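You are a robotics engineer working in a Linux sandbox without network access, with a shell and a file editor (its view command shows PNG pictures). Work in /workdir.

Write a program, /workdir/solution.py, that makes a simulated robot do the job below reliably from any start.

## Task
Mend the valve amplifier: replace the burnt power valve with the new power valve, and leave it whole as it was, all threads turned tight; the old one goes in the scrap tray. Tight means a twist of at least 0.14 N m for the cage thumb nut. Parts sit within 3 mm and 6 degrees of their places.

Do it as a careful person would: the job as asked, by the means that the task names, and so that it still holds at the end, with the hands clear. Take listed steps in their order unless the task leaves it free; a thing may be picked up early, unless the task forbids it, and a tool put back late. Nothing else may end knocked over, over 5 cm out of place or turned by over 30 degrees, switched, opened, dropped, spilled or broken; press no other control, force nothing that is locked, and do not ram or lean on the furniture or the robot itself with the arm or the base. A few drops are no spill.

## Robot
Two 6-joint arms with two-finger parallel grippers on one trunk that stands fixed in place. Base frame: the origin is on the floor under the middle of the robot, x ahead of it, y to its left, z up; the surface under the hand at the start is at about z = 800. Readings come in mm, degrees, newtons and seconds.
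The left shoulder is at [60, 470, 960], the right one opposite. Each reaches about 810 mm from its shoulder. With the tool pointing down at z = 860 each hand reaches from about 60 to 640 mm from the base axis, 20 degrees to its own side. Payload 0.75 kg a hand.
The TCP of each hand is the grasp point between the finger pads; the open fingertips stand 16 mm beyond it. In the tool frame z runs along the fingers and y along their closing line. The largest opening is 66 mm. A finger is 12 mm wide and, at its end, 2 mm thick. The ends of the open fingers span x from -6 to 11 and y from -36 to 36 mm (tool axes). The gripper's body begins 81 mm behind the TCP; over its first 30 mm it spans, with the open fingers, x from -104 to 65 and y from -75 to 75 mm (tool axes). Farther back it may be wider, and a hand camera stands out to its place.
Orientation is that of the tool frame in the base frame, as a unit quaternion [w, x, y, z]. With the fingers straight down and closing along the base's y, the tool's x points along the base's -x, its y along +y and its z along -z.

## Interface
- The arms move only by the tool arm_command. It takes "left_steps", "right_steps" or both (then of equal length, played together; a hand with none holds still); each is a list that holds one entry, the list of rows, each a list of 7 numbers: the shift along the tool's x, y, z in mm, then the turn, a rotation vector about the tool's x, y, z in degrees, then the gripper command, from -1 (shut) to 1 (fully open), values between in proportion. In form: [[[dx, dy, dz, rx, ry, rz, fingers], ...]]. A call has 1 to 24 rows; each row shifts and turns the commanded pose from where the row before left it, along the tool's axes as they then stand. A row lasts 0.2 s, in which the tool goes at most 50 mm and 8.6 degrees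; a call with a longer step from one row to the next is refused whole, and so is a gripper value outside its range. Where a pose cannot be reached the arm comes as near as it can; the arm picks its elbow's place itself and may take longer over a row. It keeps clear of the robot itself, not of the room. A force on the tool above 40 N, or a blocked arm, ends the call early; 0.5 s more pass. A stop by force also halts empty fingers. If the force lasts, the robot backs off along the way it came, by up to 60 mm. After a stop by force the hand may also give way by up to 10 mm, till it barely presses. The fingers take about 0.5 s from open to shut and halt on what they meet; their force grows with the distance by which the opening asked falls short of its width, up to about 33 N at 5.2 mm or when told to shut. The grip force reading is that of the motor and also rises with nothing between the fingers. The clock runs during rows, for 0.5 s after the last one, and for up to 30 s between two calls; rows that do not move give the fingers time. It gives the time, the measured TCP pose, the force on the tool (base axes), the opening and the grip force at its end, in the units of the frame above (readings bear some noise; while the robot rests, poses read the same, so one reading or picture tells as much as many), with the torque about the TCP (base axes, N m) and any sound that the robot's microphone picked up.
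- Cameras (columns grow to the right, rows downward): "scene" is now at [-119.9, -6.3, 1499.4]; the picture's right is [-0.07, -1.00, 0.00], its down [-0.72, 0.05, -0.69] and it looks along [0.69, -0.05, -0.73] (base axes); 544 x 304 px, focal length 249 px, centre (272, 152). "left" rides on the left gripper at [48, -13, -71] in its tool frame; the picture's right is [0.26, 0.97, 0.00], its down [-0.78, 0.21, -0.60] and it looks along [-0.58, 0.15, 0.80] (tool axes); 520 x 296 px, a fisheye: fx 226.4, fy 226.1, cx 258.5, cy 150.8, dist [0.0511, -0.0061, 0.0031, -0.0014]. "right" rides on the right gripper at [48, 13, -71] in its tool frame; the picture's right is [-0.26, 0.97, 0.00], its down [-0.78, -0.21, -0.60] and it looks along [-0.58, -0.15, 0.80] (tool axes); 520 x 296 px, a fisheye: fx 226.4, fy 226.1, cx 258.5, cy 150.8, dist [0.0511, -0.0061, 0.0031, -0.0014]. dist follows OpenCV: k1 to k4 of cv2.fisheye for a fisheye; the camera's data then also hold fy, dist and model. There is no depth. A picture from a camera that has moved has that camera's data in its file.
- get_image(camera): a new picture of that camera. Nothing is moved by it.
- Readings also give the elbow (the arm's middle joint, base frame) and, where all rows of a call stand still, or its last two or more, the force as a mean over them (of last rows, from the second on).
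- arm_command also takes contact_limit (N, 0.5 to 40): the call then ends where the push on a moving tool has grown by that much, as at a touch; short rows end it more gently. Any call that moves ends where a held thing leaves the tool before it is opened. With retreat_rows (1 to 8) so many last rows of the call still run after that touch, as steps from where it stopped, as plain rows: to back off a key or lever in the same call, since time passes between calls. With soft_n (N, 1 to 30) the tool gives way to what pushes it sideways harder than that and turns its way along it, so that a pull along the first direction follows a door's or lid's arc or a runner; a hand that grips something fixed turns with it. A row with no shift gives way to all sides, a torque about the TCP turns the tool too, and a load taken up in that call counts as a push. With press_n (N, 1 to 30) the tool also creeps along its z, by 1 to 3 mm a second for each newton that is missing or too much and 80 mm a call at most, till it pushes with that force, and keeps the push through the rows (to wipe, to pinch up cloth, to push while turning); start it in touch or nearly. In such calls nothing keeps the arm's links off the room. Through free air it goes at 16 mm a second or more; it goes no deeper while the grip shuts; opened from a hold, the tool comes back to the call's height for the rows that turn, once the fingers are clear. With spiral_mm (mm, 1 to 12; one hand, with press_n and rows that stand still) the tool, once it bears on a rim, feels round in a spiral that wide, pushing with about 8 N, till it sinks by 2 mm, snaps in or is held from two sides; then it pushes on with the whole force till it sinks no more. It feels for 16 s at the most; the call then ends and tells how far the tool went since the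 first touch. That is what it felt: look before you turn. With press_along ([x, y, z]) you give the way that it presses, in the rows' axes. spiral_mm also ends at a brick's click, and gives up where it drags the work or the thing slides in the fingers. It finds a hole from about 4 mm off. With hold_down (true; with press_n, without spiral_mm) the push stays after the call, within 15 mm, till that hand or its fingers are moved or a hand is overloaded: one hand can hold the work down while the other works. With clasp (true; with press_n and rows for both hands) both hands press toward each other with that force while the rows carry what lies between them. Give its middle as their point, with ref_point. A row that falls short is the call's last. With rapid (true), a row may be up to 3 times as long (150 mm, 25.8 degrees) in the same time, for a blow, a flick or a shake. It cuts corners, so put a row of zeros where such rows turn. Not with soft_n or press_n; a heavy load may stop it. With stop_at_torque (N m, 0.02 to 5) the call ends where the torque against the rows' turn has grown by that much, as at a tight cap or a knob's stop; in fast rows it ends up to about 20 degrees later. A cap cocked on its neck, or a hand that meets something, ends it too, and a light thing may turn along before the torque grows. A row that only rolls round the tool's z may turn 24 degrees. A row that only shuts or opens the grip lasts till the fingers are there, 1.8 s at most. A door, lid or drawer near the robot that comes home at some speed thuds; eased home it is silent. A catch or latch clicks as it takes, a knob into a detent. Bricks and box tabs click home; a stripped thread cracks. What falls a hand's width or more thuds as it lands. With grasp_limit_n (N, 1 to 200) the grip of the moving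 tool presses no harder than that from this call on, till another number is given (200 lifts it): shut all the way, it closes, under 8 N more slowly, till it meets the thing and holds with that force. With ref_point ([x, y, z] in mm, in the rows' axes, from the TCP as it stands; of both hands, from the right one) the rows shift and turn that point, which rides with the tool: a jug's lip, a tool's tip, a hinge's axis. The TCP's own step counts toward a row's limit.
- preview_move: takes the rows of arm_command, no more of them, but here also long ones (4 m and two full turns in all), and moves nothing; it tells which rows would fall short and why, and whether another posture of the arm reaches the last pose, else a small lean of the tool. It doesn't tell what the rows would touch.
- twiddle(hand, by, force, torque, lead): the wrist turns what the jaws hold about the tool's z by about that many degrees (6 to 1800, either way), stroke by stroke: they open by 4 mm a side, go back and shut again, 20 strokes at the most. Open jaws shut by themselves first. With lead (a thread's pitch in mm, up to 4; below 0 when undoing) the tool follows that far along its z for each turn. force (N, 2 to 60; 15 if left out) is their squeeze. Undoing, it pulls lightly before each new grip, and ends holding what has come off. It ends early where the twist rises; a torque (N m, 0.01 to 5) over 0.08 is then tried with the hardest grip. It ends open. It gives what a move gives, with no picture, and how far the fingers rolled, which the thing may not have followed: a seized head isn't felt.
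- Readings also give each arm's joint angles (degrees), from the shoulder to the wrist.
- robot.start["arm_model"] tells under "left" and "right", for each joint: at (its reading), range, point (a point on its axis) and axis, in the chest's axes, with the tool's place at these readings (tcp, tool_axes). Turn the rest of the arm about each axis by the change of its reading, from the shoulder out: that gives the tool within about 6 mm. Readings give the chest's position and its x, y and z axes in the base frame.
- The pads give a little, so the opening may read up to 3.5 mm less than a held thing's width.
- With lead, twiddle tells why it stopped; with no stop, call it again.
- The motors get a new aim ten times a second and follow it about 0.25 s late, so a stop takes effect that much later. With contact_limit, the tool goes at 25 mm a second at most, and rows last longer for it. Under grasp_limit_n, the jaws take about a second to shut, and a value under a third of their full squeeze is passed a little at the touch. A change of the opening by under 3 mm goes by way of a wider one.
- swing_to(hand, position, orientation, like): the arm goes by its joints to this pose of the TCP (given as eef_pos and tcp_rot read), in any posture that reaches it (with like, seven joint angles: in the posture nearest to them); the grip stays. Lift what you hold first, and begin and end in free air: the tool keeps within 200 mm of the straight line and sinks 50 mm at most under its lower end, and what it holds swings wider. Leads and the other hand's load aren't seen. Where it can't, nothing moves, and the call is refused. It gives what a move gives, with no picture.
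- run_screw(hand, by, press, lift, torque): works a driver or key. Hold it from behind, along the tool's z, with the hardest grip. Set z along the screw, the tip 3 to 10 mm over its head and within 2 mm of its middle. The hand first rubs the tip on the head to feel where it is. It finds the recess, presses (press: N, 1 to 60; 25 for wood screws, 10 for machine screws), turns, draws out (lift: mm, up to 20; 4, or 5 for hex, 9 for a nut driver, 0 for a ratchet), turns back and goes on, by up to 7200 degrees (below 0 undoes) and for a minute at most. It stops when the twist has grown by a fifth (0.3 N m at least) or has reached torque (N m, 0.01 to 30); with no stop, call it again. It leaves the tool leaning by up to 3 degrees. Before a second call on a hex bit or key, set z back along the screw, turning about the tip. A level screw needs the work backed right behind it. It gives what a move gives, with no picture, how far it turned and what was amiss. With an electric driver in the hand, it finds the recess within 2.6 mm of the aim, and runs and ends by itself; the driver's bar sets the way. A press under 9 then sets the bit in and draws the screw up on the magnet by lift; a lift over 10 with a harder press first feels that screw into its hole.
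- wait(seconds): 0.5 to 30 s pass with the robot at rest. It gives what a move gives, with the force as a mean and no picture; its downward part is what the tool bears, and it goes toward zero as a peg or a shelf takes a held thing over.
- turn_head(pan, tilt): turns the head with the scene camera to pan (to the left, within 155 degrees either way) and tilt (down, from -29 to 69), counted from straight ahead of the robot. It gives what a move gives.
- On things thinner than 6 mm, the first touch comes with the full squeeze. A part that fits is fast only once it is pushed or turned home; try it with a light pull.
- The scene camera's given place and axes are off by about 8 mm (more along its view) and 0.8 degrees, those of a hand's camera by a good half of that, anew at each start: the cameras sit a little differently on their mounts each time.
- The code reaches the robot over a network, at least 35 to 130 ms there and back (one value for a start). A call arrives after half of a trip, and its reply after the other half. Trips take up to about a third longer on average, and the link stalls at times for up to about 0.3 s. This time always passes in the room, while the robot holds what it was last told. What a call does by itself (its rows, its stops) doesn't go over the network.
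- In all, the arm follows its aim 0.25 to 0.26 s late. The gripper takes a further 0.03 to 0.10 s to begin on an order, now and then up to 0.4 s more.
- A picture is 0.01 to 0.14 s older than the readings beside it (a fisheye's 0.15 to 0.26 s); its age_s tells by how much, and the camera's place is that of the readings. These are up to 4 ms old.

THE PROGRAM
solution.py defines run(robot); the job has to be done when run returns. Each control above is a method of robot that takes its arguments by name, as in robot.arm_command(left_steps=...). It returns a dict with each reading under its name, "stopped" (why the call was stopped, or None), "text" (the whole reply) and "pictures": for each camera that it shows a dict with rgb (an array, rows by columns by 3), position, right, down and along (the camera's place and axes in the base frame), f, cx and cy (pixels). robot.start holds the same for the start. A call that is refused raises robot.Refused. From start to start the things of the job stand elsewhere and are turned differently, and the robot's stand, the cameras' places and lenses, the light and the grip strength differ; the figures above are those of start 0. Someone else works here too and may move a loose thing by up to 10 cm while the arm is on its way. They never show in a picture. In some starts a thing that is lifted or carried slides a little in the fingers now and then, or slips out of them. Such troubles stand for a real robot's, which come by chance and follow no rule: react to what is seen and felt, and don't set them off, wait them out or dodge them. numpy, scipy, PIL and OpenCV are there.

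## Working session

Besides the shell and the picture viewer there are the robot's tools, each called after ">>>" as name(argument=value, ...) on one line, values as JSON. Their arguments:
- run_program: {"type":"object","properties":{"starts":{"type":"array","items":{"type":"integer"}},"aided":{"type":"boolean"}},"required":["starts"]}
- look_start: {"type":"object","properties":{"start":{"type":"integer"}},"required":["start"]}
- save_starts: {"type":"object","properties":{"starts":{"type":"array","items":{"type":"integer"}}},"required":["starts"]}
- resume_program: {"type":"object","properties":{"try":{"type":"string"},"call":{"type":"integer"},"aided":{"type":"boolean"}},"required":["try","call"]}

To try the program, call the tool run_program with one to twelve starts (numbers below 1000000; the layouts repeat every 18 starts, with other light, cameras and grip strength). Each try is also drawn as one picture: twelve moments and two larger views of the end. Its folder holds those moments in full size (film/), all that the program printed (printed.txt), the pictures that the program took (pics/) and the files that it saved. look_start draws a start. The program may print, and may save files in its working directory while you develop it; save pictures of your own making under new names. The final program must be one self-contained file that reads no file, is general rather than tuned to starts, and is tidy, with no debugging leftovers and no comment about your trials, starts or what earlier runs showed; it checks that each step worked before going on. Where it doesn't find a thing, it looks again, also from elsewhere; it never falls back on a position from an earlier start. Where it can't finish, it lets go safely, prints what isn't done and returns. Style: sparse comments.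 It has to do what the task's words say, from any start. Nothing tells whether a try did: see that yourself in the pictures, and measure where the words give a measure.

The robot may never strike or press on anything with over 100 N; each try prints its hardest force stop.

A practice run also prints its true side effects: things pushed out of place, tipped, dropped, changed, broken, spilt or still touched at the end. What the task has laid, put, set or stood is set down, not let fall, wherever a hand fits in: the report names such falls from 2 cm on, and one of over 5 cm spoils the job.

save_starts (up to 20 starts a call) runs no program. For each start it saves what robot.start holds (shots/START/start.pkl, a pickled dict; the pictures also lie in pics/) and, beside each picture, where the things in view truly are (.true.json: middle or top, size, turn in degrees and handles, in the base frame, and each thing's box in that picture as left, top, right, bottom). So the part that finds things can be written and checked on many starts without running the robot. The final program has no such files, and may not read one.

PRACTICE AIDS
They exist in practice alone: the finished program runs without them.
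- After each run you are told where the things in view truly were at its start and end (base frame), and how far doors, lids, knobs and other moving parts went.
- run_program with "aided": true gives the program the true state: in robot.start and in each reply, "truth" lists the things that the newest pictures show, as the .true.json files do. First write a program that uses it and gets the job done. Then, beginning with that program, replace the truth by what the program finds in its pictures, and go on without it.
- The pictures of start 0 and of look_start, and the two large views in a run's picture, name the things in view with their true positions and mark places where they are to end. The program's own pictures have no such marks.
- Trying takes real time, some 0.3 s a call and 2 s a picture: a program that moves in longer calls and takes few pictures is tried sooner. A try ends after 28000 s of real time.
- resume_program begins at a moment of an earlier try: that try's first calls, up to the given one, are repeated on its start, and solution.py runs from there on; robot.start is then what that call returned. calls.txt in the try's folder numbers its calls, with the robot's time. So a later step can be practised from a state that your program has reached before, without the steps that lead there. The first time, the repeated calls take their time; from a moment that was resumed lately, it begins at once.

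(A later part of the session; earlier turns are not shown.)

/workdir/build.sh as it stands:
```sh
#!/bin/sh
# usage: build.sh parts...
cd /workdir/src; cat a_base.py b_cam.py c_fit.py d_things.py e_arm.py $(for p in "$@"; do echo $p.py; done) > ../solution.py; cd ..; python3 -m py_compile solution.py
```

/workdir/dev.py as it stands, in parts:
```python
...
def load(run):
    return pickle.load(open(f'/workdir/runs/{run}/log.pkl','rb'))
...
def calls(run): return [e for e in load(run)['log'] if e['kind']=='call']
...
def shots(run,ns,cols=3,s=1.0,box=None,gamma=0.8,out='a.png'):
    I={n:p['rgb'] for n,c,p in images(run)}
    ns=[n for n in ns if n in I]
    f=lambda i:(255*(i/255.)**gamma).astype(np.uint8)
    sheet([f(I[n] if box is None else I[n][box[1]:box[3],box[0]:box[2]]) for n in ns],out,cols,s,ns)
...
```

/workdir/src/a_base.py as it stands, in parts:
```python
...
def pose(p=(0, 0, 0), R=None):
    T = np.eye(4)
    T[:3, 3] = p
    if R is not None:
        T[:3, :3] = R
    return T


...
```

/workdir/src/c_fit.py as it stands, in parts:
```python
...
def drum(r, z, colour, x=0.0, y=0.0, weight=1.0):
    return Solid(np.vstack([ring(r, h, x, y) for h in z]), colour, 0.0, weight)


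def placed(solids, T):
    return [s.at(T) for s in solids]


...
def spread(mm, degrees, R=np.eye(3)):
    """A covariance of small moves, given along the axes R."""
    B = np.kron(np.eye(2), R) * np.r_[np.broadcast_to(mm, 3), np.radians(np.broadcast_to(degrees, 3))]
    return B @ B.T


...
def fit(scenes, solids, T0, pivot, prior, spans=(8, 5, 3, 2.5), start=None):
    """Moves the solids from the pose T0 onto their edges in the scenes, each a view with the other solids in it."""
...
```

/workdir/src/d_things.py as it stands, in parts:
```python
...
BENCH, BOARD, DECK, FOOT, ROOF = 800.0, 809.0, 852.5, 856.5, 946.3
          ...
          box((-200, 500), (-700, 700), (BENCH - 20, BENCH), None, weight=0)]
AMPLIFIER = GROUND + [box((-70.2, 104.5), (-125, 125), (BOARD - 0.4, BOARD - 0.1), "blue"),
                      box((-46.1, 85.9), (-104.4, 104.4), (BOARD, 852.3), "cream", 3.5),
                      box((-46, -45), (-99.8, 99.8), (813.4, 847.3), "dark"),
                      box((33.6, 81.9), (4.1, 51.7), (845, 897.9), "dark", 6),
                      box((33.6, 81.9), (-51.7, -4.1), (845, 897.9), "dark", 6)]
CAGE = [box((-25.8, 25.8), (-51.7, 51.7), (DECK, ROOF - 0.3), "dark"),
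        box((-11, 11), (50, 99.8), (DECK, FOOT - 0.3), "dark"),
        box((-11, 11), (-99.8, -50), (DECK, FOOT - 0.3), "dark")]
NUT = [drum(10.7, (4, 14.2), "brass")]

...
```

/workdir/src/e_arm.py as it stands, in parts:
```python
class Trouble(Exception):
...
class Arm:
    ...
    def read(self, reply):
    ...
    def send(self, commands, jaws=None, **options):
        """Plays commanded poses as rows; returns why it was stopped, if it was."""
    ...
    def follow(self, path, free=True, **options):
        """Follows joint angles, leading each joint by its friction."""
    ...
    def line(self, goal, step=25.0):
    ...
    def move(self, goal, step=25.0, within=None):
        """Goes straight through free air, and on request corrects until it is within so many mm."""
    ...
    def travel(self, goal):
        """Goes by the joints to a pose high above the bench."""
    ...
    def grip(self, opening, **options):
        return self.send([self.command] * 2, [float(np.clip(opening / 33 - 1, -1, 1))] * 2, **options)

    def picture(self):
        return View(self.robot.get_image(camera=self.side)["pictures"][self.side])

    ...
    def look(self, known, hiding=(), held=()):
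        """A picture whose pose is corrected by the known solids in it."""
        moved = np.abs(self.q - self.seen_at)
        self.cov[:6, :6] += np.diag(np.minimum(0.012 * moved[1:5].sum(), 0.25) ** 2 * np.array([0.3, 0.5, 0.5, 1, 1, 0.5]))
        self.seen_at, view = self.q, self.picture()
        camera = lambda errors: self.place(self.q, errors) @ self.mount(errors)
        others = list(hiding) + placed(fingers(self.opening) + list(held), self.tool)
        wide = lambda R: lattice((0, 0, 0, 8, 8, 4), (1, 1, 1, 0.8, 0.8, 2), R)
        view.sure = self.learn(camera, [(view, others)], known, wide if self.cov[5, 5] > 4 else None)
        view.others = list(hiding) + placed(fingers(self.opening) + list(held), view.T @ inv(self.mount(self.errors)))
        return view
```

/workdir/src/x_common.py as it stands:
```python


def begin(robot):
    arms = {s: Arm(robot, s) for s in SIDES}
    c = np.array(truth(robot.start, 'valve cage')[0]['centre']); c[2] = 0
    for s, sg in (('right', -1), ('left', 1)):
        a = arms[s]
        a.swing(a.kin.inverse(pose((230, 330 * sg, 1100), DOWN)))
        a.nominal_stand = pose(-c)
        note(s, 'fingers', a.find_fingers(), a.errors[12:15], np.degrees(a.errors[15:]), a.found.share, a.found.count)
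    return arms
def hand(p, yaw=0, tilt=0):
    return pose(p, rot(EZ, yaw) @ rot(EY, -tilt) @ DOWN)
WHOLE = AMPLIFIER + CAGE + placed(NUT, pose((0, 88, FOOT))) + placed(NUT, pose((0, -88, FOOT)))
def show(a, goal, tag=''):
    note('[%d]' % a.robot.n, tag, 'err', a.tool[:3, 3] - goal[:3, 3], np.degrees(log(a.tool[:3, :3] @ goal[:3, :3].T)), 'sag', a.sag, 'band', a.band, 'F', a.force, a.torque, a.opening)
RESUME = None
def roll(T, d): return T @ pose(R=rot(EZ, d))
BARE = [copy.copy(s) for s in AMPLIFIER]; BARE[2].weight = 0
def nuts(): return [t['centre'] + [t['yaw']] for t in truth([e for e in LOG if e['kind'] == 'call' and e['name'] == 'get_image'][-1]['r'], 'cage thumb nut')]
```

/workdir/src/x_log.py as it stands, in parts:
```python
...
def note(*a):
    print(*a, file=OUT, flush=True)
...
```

```bash
cd /workdir && python3 - <<'EOF'
s=open('src/e_arm.py').read()
s=s.replace("""    def picture(self):
""","""    def lean_on(self, goal, step=4.0):
        \"\"\"Heads for a goal that may lie a little beyond a touch.\"\"\"
        stopped = self.follow(self.line(goal, step), free=False)
        if stopped:
            raise Trouble(f"the {self.side} hand was stopped: {stopped}")

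    def picture(self):
""")
s=s.replace("""        self.seen_at, view = self.q, self.picture()
""","""        self.cov[6:12, 6:12] += spread((0.4, 0.4, 0.02), (0.005, 0.005, 0.2))
        self.seen_at, view = self.q, self.picture()
""")
open('src/e_arm.py','w').write(s)
s=open('src/d_things.py').read()
s=s.replace('''BOARD - 0.1), "blue"),''','''BOARD - 0.1), "blue", weight=0),''').replace('drum(10.7, (4, 14.2), "brass")','drum(10.8, (4, 14.2), "brass")')
open('src/d_things.py','w').write(s)
EOF
cat > src/x_exp6.py <<'EOF'
def shifted(T, dx=0, dy=0, dz=0): return pose((dx, dy, dz)) @ T
def over(x, y, z): return hand((x, y, z), -90 * np.sign(y))
def strokes(a, way, count, squeeze):
    C, loose, tight = a.command, 27 / 33 - 1, squeeze / 33 - 1
    turns = [-16] + [-16, -15.7, 0, 15.7, 16, 15.8, 0, -15.8] * count + [0, 0, 0, 0]
    jaws = [loose] + ([loose] + [tight] * 4 + [loose] * 3) * count + [loose] * 4
    turns[-6:-4] = [8, 0.1]
    return a.send([roll(C, way * d) for d in turns], jaws)
def rise(a, y, guess):
    T = pose((0, y, FOOT + guess))
    v = a.look(AMPLIFIER + CAGE, placed(NUT, T))
    f = fit([(v, AMPLIFIER + CAGE + v.others[1:])], NUT, T, T[:3, 3], spread((0.4, 0.4, 3), 0.1), (6, 4, 3, 2.5))
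    note('nut', f.T[:3, 3] - (0, y, FOOT), round(f.share, 2), f.count, nuts())
    return f.T[2, 3] - FOOT
def undo(a, y):
    a.travel(over(0, y, 1000)); a.look(WHOLE); a.grip(30)
    a.move(over(0, y, 900), within=1); h = rise(a, y, 0)
    for k in range(30):
        G = over(0, y, 878 + h); a.move(G, step=5, within=0.7); show(a, G)
        if h > 4:
            a.grip(0); G = a.tool
            for dz in (3, 6):
                a.lean_on(shifted(G, dz=dz)); show(a, G, 'pull')
                if a.force[2] < -7: break
            else:
                break
            a.lean_on(G); a.grip(27); G = over(0, y, 878 + h); a.move(G, step=5, within=0.7)
        n = 12 if h < 3.8 else 4
        note(strokes(a, -1, n, 17)); show(a, G, 'strokes'); h = rise(a, y, h + n * 0.06)
    a.move(over(0, y, 896), step=5); a.move(over(36, y, 894), step=10); a.move(over(36, y, 878), step=5, within=1); a.look(AMPLIFIER + CAGE)
    for z in (875, 873.5, 872): 
        G = over(36, y, z); a.lean_on(G); show(a, G, 'set')
        if a.force[2] > 5: break
    a.grip(30); a.move(over(36, y, 900), step=8); a.look(AMPLIFIER + CAGE); note(nuts())
    a.move(hand((0, y + np.sign(y) * 6, 905), -90 * np.sign(y)) if abs(y) else 0); a.look(AMPLIFIER + CAGE)
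    a.move(over(0, y, 1000))
def run(robot):
    arms = begin(robot)
    L, R = arms['left'], arms['right']
    L.travel(hand((-40, 60, 1050))); L.look(WHOLE)
    undo(L, 88)
    L.travel(hand((-125, 250, 1100)))
    R.travel(hand((-60, -120, 1030))); R.look(WHOLE)
    undo(R, -88)
    R.travel(hand((-125, -410, 1100)))
EOF
python3 - <<'EOF'
s=open('/workdir/src/x_common.py').read()
s=s.replace("BARE = [copy.copy(s) for s in AMPLIFIER]; BARE[2].weight = 0\n","WHOLE = [copy.copy(s) for s in WHOLE]; WHOLE[2].weight = 0.5\n")
open('/workdir/src/x_common.py','w').write(s)
EOF
./build.sh x_common x_exp6 x_log
```

```text
(no output)
```

>>> run_program(starts=[0], aided=true)

```text
start 0: the program ran to its end; ended at 553 s after 253 calls; force stops 0; side effects: none; picture: runs/010_start0/film.png
truly, at the start (base frame, mm): valve cage middle [355.0, 80.0, 900.0], turned -90.0 degrees; power valve middle [355.0, 107.0, 895.0], turned -90.0 degrees; power valve middle [490.0, -143.0, 839.0], turned 159.0 degrees; cage thumb nut middle [355.0, 168.0, 864.0], turned -90.0 degrees; cage thumb nut middle [355.0, -8.0, 864.0], turned -90.0 degrees; burnt power valve middle [355.0, 53.0, 895.0], turned -90.0 degrees; scrap tray top [352.0, -142.0, 813.0], turned 121.0 degrees; valve amplifier middle [375.0, 80.0, 854.0], turned -90.0 degrees; amplifier service board middle [360.0, 80.0, 812.0], turned -90.0 degrees; scrap tray middle [352.0, -142.0, 821.0], turned 121.0 degrees; pickup bobbin middle [525.0, 90.0, 807.0], turned -87.0 degrees; cell tester middle [550.0, 230.0, 814.0], turned -90.0 degrees; pickup bobbin middle [575.0, 90.0, 807.0], turned -88.0 degrees; guitar bridge middle [530.0, -25.0, 806.0], turned -90.0 degrees; jack plug middle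 [518.0, 350.0, 807.0], turned -90.0 degrees; pick punch lever middle [553.0, -250.0, 880.0], turned to -0.0 degrees (shut 0.0, open 10.0)
truly, at the end (base frame, mm): valve cage middle [353.0, 80.0, 900.0], turned -89.0 degrees; power valve middle [352.0, 107.0, 895.0], turned -89.0 degrees; power valve middle [490.0, -143.0, 839.0], turned 159.0 degrees; cage thumb nut middle [388.0, 168.0, 860.0], turned 24.0 degrees; cage thumb nut middle [391.0, -8.0, 860.0], turned -56.0 degrees; burnt power valve middle [353.0, 53.0, 895.0], turned -89.0 degrees; scrap tray top [352.0, -142.0, 813.0], turned 120.0 degrees; amplifier leaflet middle [360.0, 581.0, 933.0], turned -92.0 degrees; scrap tray middle [352.0, -142.0, 821.0], turned 120.0 degrees; valve amplifier middle [373.0, 80.0, 854.0], turned -89.0 degrees; pick punch lever middle [553.0, -250.0, 880.0], turned to -0.0 degrees (shut 0.0, open 10.0); amplifier service board middle [360.0, 80.0, 812.0], turned -90.0 degrees; jack plug middle [518.0, 350.0, 807.0], turned -90.0 degrees; felt polishing pad middle [550.0, -380.0, 820.0], turned -90.0 degrees; jack plug middle [518.0, 390.0, 807.0], turned -90.0 degrees
truly, parts that move: pick punch lever turns from 0 (shut) to 10 (open) degrees: -0 at the start, -0 to -0 on the way, -0 at the end; cell tester test button slides from 0 (shut) to 3 (open) mm: -0 at the start, -0 to -0 on the way, -0 at the end
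```

```bash
cd /workdir; sed 's/sag.*F \[/F [/; s/np.float64//' runs/010*/notes.txt | cut -c1-170
```

```text
right fingers True [-4.85  3.91  4.16] [-0.46 -0.4   0.26] 0.8728323699421965 151
left fingers True [ 1.35  2.34 -0.46] [ 0.02  0.18 -0.12] 0.8245614035087719 141
  [6] look left True (270, (0.91), array([-2.7 , -3.26,  2.6 ]))
  [8] look left True (277, (0.95), array([ 1.12,  0.33, -0.19]))
  [16] look left True (109, (0.89), array([-0.29, -0.08, -0.14]))
nut [-0.   -0.05 -0.21] 0.91 32 [[355.0, 168.0, 864.0, -90.0], [355.0, -8.0, 864.0, -90.0]]
[18]  err [ 0.39  0.06 -0.3 ] [ 0.12 -0.05 -0.22] F [ 0.6 -0.7  0.2] [0.05 0.03 0.02] 30.1
None
[23] strokes err [-0.41 -0.34  0.31] [-0.04  0.11 -0.06] F [ 0.1 -0.8  0.1] [0.1  0.03 0.  ] 26.6
  [24] look left True (110, (0.89), array([-0.32,  0.09,  0.  ]))
nut [ 0.08 -0.1   0.37] 0.84 36 [[355.0, 168.0, 865.0, -94.0], [355.0, -8.0, 864.0, -90.0]]
[31]  err [-0.   -0.03 -0.48] [ 0.07 -0.04  0.24] F [ 0.9 -1.1  0.2] [ 0.    0.02 -0.01] 26.6
None
[36] strokes err [-0.8  -0.22  1.02] [ 0.07 -0.04  0.07] F [-0.3  0.4  0.7] [-0.03 -0.05  0.01] 26.8
  [37] look left True (109, (0.84), array([-0.64,  0.1 , -0.01]))
nut [ 0.01 -0.1   1.3 ] 0.88 37 [[354.0, 168.0, 866.0, -102.0], [355.0, -8.0, 864.0, -90.0]]
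[38]  err [-0.5  -0.3   0.19] [ 0.    0.06 -0.07] F [ 0.8 -0.8 -0.9] [0.09 0.07 0.01] 26.8
None
[43] strokes err [-1.1  -0.4   1.19] [-0.08  0.14 -0.15] F [ 0.9 -0.2  0.3] [0.02 0.03 0.03] 26.5
  [44] look left True (108, (0.84), array([-0.72,  0.13,  0.06]))
nut [ 0.11 -0.05  2.31] 0.88 37 [[354.0, 168.0, 866.0, -125.0], [355.0, -8.0, 864.0, -90.0]]
[45]  err [-0.64 -0.12 -0.05] [0.01 0.21 0.02] F [ 0.8 -1.3 -0.3] [-0.05 -0.02 -0.01] 26.5
None
[50] strokes err [-0.14  0.37  1.03] [-0.16  0.05 -0.22] F [-0.2  0.2 -0.7] [-0.02 -0.06 -0.01] 26.6
  [51] look left True (110, (0.89), array([-0.31,  0.35, -0.06]))
nut [ 0.08 -0.08  2.9 ] 0.88 37 [[353.0, 168.0, 867.0, -145.0], [355.0, -8.0, 864.0, -89.0]]
[52]  err [ 0.35 -0.04  0.37] [-0.14  0.06 -0.33] F [ 0.   0.  -0.6] [ 0.   -0.04 -0.01] 26.6
None
[57] strokes err [0.37 0.46 1.36] [-0.14 -0.11  0.08] F [ 0.6  0.5 -0.2] [0.05 0.02 0.01] 26.6
  [58] look left True (103, (0.82), array([-0.38, -0.15,  0.02]))
nut [ 0.07 -0.06  3.67] 0.88 37 [[353.0, 168.0, 868.0, 173.0], [355.0, -8.0, 864.0, -89.0]]
[61]  err [-0.28  0.42  0.4 ] [0.05 0.05 0.25] F [0.2 0.  0.4] [0.05 0.03 0.01] 26.6
None
[66] strokes err [-0.58 -0.27  0.69] [-0.03 -0.03  0.25] F [ 0.3  0.3 -1.1] [ 0.02  0.07 -0.01] 26.5
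  [67] look left True (107, (0.88), array([-0.4 , -0.  , -0.03]))
nut [ 0.08 -0.1   4.3 ] 0.88 37 [[352.0, 168.0, 868.0, 151.0], [355.0, -8.0, 864.0, -89.0]]
[68]  err [ 0.29 -0.08  0.07] [-0.11 -0.1   0.12] F [ 0.3  0.5 -0.2] [-0.03 -0.03  0.  ] 26.5
[70] pull err [-0.19  0.11  0.2 ] [ 0.08 -0.08  0.  ] F [  3.   -3.2 -12.1] [ 0.02 -0.03 -0.01] 20.9
None
[75] strokes err [-0.5  -0.33  0.17] [ 0.05 -0.27 -0.04] F [ 0.3 -1.8  0.5] [ 0.07  0.03 -0.02] 26.6
  [76] look left True (107, (0.88), array([-0.31,  0.27, -0.06]))
nut [-0.01 -0.1   4.74] 0.86 37 [[352.0, 168.0, 869.0, -93.0], [355.0, -8.0, 864.0, -89.0]]
[77]  err [-0.21 -0.57 -0.24] [-0.04 -0.17 -0.29] F [0.7 0.  0.3] [-0.01 -0.02  0.  ] 26.6
[79] pull err [-0.9  -0.36  0.82] [ 0.25  0.08 -0.  ] F [  2.   -2.2 -11.6] [-0.16 -0.05  0.02] 20.9
None
[84] strokes err [-0.5   0.14  0.28] [ 0.13 -0.01  0.12] F [ 0.2 -0.5 -0.6] [0.06 0.02 0.02] 26.6
  [85] look left True (103, (0.82), array([-0.88, -0.3 ,  0.03]))
nut [ 0.15 -0.14  4.97] 0.9 38 [[352.0, 168.0, 869.0, 26.0], [355.0, -8.0, 864.0, -89.0]]
[90]  err [-0.31  0.2  -0.25] [-0.1   0.23  0.16] F [ 0.8  0.1 -0.1] [ 0.03  0.02 -0.01] 26.6
[92] pull err [0.03 0.6  2.02] [ 0.41  0.08 -0.16] F [ 0.5 -0.7 -1.8] [-0.09 -0.06  0.03] 20.7
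[93] pull err [0.23 0.57 4.51] [ 0.24  0.08 -0.  ] F [-0.4 -0.1 -1.9] [-0.03 -0.03  0.01] 20.7
  [99] look left True (115, (0.65), array([-0.1 ,  0.2 ,  0.25]))
[100] set err [ 0.65  0.92 -0.78] [ 0.16 -0.24 -0.1 ] F [ 0.4 -0.8  1.1] [0.04 0.06 0.03] 20.7
[101] set err [ 0.48 -0.79  0.41] [-0.25 -0.16 -0.02] F [-0.6  0.1  0.4] [0.09 0.1  0.03] 20.7
[102] set err [ 0.78 -0.99  1.5 ] [-0.25 -0.32 -0.02] F [-0.1 -1.4 10.4] [ 0.05  0.12 -0.03] 20.7
  [105] look left True (124, (0.67), array([ 0.25, -0.41, -0.16]))
[[388.0, 169.0, 860.0, 24.0], [355.0, -8.0, 864.0, -89.0]]
  [107] look left True (116, (0.89), array([ 0.18,  0.23, -0.38]))
  [111] look right True (221, (0.79), array([-1.77, -5.24,  0.8 ]))
  [113] look right True (244, (0.85), array([2.  , 0.97, 0.1 ]))
  [122] look right True (103, (0.85), array([ 0.37,  0.36, -0.36]))
nut [0.01 0.06 0.13] 0.92 34 [[388.0, 169.0, 860.0, 24.0], [355.0, -8.0, 864.0, -89.0]]
[127]  err [-0.21 -0.41  0.34] [-0.21 -0.04  0.29] F [-1.3 -1.5  0.2] [0.02 0.   0.04] 30.1
None
[132] strokes err [0.59 0.09 0.95] [ 0.27 -0.21  0.13] F [2.5 3.1 1.1] [-0.07  0.08 -0.02] 27.0
  [133] look right True (94, (0.7), array([ 0.13, -0.06,  0.16]))
nut [0.01 0.11 0.71] 0.91 41 [[388.0, 168.0, 860.0, 24.0], [355.0, -8.0, 865.0, -133.0]]
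[134]  err [-0.03 -0.37 -0.2 ] [-0.06  0.05 -0.11] F [-1.1 -0.9 -0.3] [ 0.07 -0.03 -0.01] 27.0
None
[139] strokes err [ 0.17 -0.16  0.01] [ 0.26 -0.11  0.14] F [2.4 2.6 0.1] [-0.06  0.04 -0.06] 27.0
  [140] look right True (98, (0.74), array([-0.09, -0.01,  0.12]))
nut [-0.01  0.1   1.43] 0.91 42 [[388.0, 168.0, 860.0, 24.0], [355.0, -8.0, 865.0, -164.0]]
[146]  err [ 0.25  0.05 -0.01] [ 0.08 -0.15 -0.06] F [-2.  -3.4 -2. ] [ 0.05  0.   -0.01] 27.0
None
[151] strokes err [1.45 1.04 1.9 ] [ 0.56 -0.31  0.26] F [2.6 2.9 0.1] [-0.11  0.04  0.03] 26.8
  [152] look right True (99, (0.77), array([ 0.74, -0.16,  0.03]))
nut [0.04 0.12 2.11] 0.93 42 [[388.0, 168.0, 860.0, 24.0], [355.0, -8.0, 866.0, 163.0]]
[156]  err [-0.53 -0.12  0.25] [0.07 0.14 0.1 ] F [2.3 4.  0.6] [-0.09  0.02 -0.01] 26.8
None
[161] strokes err [0.68 0.38 3.49] [ 0.47 -0.27  0.26] F [2.8 4.4 0.6] [-0.07  0.07  0.01] 26.8
  [162] look right True (100, (0.79), array([-0.06, -0.21,  0.05]))
nut [-0.11  0.07  2.91] 0.91 40 [[388.0, 168.0, 860.0, 24.0], [355.0, -8.0, 867.0, 137.0]]
[170]  err [-0.28  0.27  0.51] [ 0.05  0.11 -0.06] F [ 0.   0.1 -0.2] [-0.02  0.02  0.01] 26.8
None
[175] strokes err [0.52 0.56 0.93] [ 0.3  -0.14 -0.06] F [0.8 1.7 0.3] [-0.03  0.06 -0.02] 26.8
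  [176] look right True (100, (0.75), array([ 0.14, -0.11, -0.01]))
nut [-0.1   0.19  3.34] 0.96 43 [[388.0, 168.0, 860.0, 25.0], [355.0, -8.0, 868.0, 101.0]]
[184]  err [-0.51 -0.04 -0.04] [-0.02  0.16 -0.1 ] F [1.7 2.9 0.4] [-0.06 -0.02 -0.01] 26.8
None
[189] strokes err [-0.22 -1.14  0.46] [-0.19  0.16  0.38] F [-1.2 -2.1 -1.3] [ 0.02 -0.05 -0.01] 26.5
  [190] look right True (96, (0.73), array([-0.05,  0.22,  0.02]))
nut [-0.1   0.19  4.2 ] 0.89 40 [[388.0, 168.0, 860.0, 25.0], [355.0, -8.0, 868.0, 84.0]]
[197]  err [ 0.03 -0.53 -0.29] [-0.19 -0.02 -0.09] F [ 0.2 -0.1  0.6] [0.01 0.03 0.  ] 26.5
[199] pull err [-0.1  0.   0. ] [0. 0. 0.] F [ 3.3  4.6 -7.6] [-0.01 -0.02 -0.01] 20.7
None
[205] strokes err [ 0.22 -0.84 -1.99] [ 0.13 -0.02  0.25] F [1.6 3.4 0.3] [-0.02  0.01  0.02] 26.8
  [206] look right True (100, (0.75), array([ 0.15, -0.19,  0.02]))
nut [-0.17  0.19  4.5 ] 0.89 41 [[388.0, 168.0, 860.0, 25.0], [355.0, -8.0, 869.0, -166.0]]
[210]  err [-0.2  -0.36 -0.11] [ 0.05  0.04 -0.08] F [0.  0.1 0.2] [ 0.05 -0.04 -0.02] 26.8
[212] pull err [-1.2  -0.1   0.18] [-0.08  0.24  0.32] F [ 3.4  5.4 -7.1] [ 0.01 -0.07 -0.01] 20.3
None
[224] strokes err [-0.99  0.75  0.69] [0.04 0.04 0.56] F [-0.6 -1.2 -0.7] [ 0.06 -0.04  0.03] 26.6
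  [225] look right True (96, (0.74), array([-1.29, -0.26, -0.08]))
nut [-0.05  0.01  4.56] 0.93 42 [[388.0, 168.0, 860.0, 24.0], [354.0, -9.0, 869.0, -57.0]]
[230]  err [-0.12  0.28 -0.14] [-0.27  0.17  0.14] F [-0.9 -1.  -1. ] [ 0.01 -0.04 -0.01] 26.6
[232] pull err [-0.3 -0.1  1.6] [ 0. -0. -0.] F [ 1.1  1.5 -2.4] [ 0.09 -0.11  0.02] 20.9
[233] pull err [-0.28 -0.2   6.08] [-0.    0.16 -0.03] F [ 0.5  1.1 -2.3] [ 0.02 -0.05 -0.01] 20.9
  [243] look right True (111, (0.73), array([0.27, 0.18, 0.5 ]))
[244] set err [-0.41 -0.34 -1.22] [-0.24 -0.11 -0.02] F [ 4.   4.1 -1. ] [-0.07  0.03 -0.01] 20.9
[245] set err [ 1.28  1.05 -0.3 ] [ 0.41 -0.43  0.15] F [-1.   0.1  2.2] [-0.14  0.03 -0.05] 20.9
[246] set err [0.28 0.45 1.37] [ 0.08 -0.11  0.14] F [-2.5 -2.2  1. ] [ 0.04 -0.06 -0.04] 20.9
  [249] look right True (125, (0.76), array([-0.17, -0.11, -0.13]))
[[388.0, 168.0, 860.0, 24.0], [391.0, -8.0, 860.0, -56.0]]
  [251] look right True (102, (0.78), array([ 0.13, -0.06,  0.08]))
calls 253 cpu 3.852806917 clock 552.5
```

```bash
cd /workdir && python3 -c "
from dev import *
shots('010_start0',[105,107,249,251],2,3.2,(130,10,390,200))
for e in calls('010_start0'):
    if e['name']=='get_image':
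        t=e['r']['truth']; t=t['things'] if isinstance(t,dict) else t
        for x in t:
            if 'leaflet' in x['name']: print(x); raise SystemExit
"; grep -h leaflet -A12 shots/*/pics/*.true.json | head -0; python3 - <<'EOF'
import json,glob
seen={}
for s in range(18):
    T={}
    for f in glob.glob(f'/workdir/shots/{s}/pics/*.true.json'):
        t=json.load(open(f)); t=t['things'] if isinstance(t,dict) else t
        for x in t:
            if 'centre' in x and 'size' in x: T.setdefault(x['name'],{})[tuple(x['centre'])]=x
    c=list(T['valve cage'])[0]
    for n,d in T.items():
        for p,x in d.items():
            seen.setdefault((n,round(p[0]-c[0]),round(p[1]-c[1]),x['yaw'],tuple(x['size']),tuple(x['foot_top_z']),x['tilt']),[]).append(s)
for k in sorted(seen): print(k,seen[k] if len(seen[k])<4 else len(seen[k]))
EOF
```

```text
{'name': 'amplifier leaflet', 'centre': [360.0, 581.0, 933.0], 'size': [420.0, 193.0, 265.0], 'yaw': -92.0, 'tilt': 0, 'foot_top_z': [800.0, 1065.0]}
('amplifier service board', 5, 0, -90.0, (540.0, 220.0, 25.0), (800.0, 825.0), 0) 18
('brass slide', 245, -105, -90.0, (22.0, 22.0, 50.0), (800.0, 850.0), 0) 6
('burnt power valve', 0, -27, -90.0, (30.0, 30.0, 79.0), (855.0, 934.0), 0) 18
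('cage thumb nut', 0, -88, -90.0, (22.0, 22.0, 14.0), (857.0, 871.0), 0) 18
('cage thumb nut', 0, 88, -90.0, (22.0, 22.0, 14.0), (857.0, 871.0), 0) 18
('cell tester', 195, 150, -90.0, (85.0, 90.0, 28.0), (800.0, 828.0), 0) 16
('felt polishing pad', 195, -460, -90.0, (56.0, 56.0, 40.0), (800.0, 840.0), 0) [1]
('guitar bridge', 175, -105, -90.0, (70.0, 22.0, 13.0), (800.0, 813.0), 0) 17
('jack plug', 163, 270, -90.0, (14.0, 14.0, 62.0), (800.0, 814.0), 90) 8
('jack plug', 163, 310, -90.0, (14.0, 14.0, 62.0), (800.0, 814.0), 90) [5, 6, 13]
('pickup bobbin', 170, 10, -87.0, (70.0, 18.0, 14.0), (800.0, 814.0), 0) 15
('pickup bobbin', 220, 10, -88.0, (70.0, 18.0, 14.0), (800.0, 814.0), 0) 5
('plastic card', 185, -220, -89.0, (85.0, 54.0, 1.0), (800.0, 801.0), 0) 14
('plastic card', 250, -220, -91.0, (85.0, 54.0, 1.0), (800.0, 801.0), 0) [9]
('power valve', -89, 32, -171.0, (30.0, 30.0, 79.0), (807.0, 840.0), 92) [5]
('power valve', -88, 4, -97.0, (30.0, 30.0, 79.0), (803.0, 843.0), 93) [11]
('power valve', -87, 127, -91.0, (30.0, 30.0, 79.0), (806.0, 841.0), 93) [15]
('power valve', -84, -48, 16.0, (30.0, 30.0, 79.0), (807.0, 840.0), 92) [14]
('power valve', -80, -93, -171.0, (30.0, 30.0, 79.0), (807.0, 840.0), 92) [3]
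('power valve', -79, 80, -135.0, (30.0, 30.0, 79.0), (807.0, 840.0), 92) [1]
('power valve', -25, 149, 81.0, (30.0, 30.0, 79.0), (807.0, 840.0), 92) [4]
('power valve', 0, 27, -90.0, (30.0, 30.0, 79.0), (855.0, 934.0), 0) 18
('power valve', 56, -230, 170.0, (30.0, 30.0, 79.0), (804.0, 842.0), 92) [2]
('power valve', 105, -173, -19.0, (30.0, 30.0, 79.0), (807.0, 840.0), 92) [17]
('power valve', 127, -71, 127.0, (30.0, 30.0, 79.0), (800.0, 879.0), 0) [13]
('power valve', 131, -98, 144.0, (30.0, 30.0, 79.0), (800.0, 879.0), 0) [7]
('power valve', 135, -223, 159.0, (30.0, 30.0, 79.0), (800.0, 879.0), 0) [0]
('power valve', 135, -97, 122.0, (30.0, 30.0, 79.0), (800.0, 879.0), 0) [6]
('power valve', 137, -154, 72.0, (30.0, 30.0, 79.0), (790.0, 848.0), 103) [8]
('power valve', 138, -210, 102.0, (30.0, 30.0, 79.0), (800.0, 879.0), 0) [10]
('power valve', 150, -189, 62.0, (30.0, 30.0, 79.0), (800.0, 879.0), 0) [16]
('power valve', 166, -166, 27.0, (30.0, 30.0, 79.0), (792.0, 839.0), 94) [9]
('power valve', 219, -239, -9.0, (30.0, 30.0, 79.0), (795.0, 835.0), 91) [12]
('scrap tray', -35, -200, -90.0, (120.0, 90.0, 25.0), (809.0, 834.0), 0) 12
('scrap tray', -34, -185, 97.0, (120.0, 90.0, 25.0), (809.0, 834.0), 0) [17]
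('scrap tray', -28, -211, 47.0, (120.0, 90.0, 25.0), (809.0, 834.0), 0) [12]
('scrap tray', -28, -206, -79.0, (120.0, 90.0, 25.0), (809.0, 834.0), 0) [7]
('scrap tray', -3, -222, 121.0, (120.0, 90.0, 25.0), (809.0, 834.0), 0) [0]
('scrap tray', 26, -240, 6.0, (120.0, 90.0, 25.0), (809.0, 834.0), 0) [4]
('ukulele', 375, -640, -90.0, (172.0, 451.0, 62.0), (800.0, 862.0), 0) [1]
('valve amplifier', 20, 0, -90.0, (210.0, 132.0, 90.0), (809.0, 899.0), 0) 18
('valve cage', 0, 0, -90.0, (200.0, 52.0, 94.0), (853.0, 947.0), 0) 18
('wax tin', 305, -465, -90.0, (80.0, 80.0, 20.0), (800.0, 820.0), 0) [1]
```

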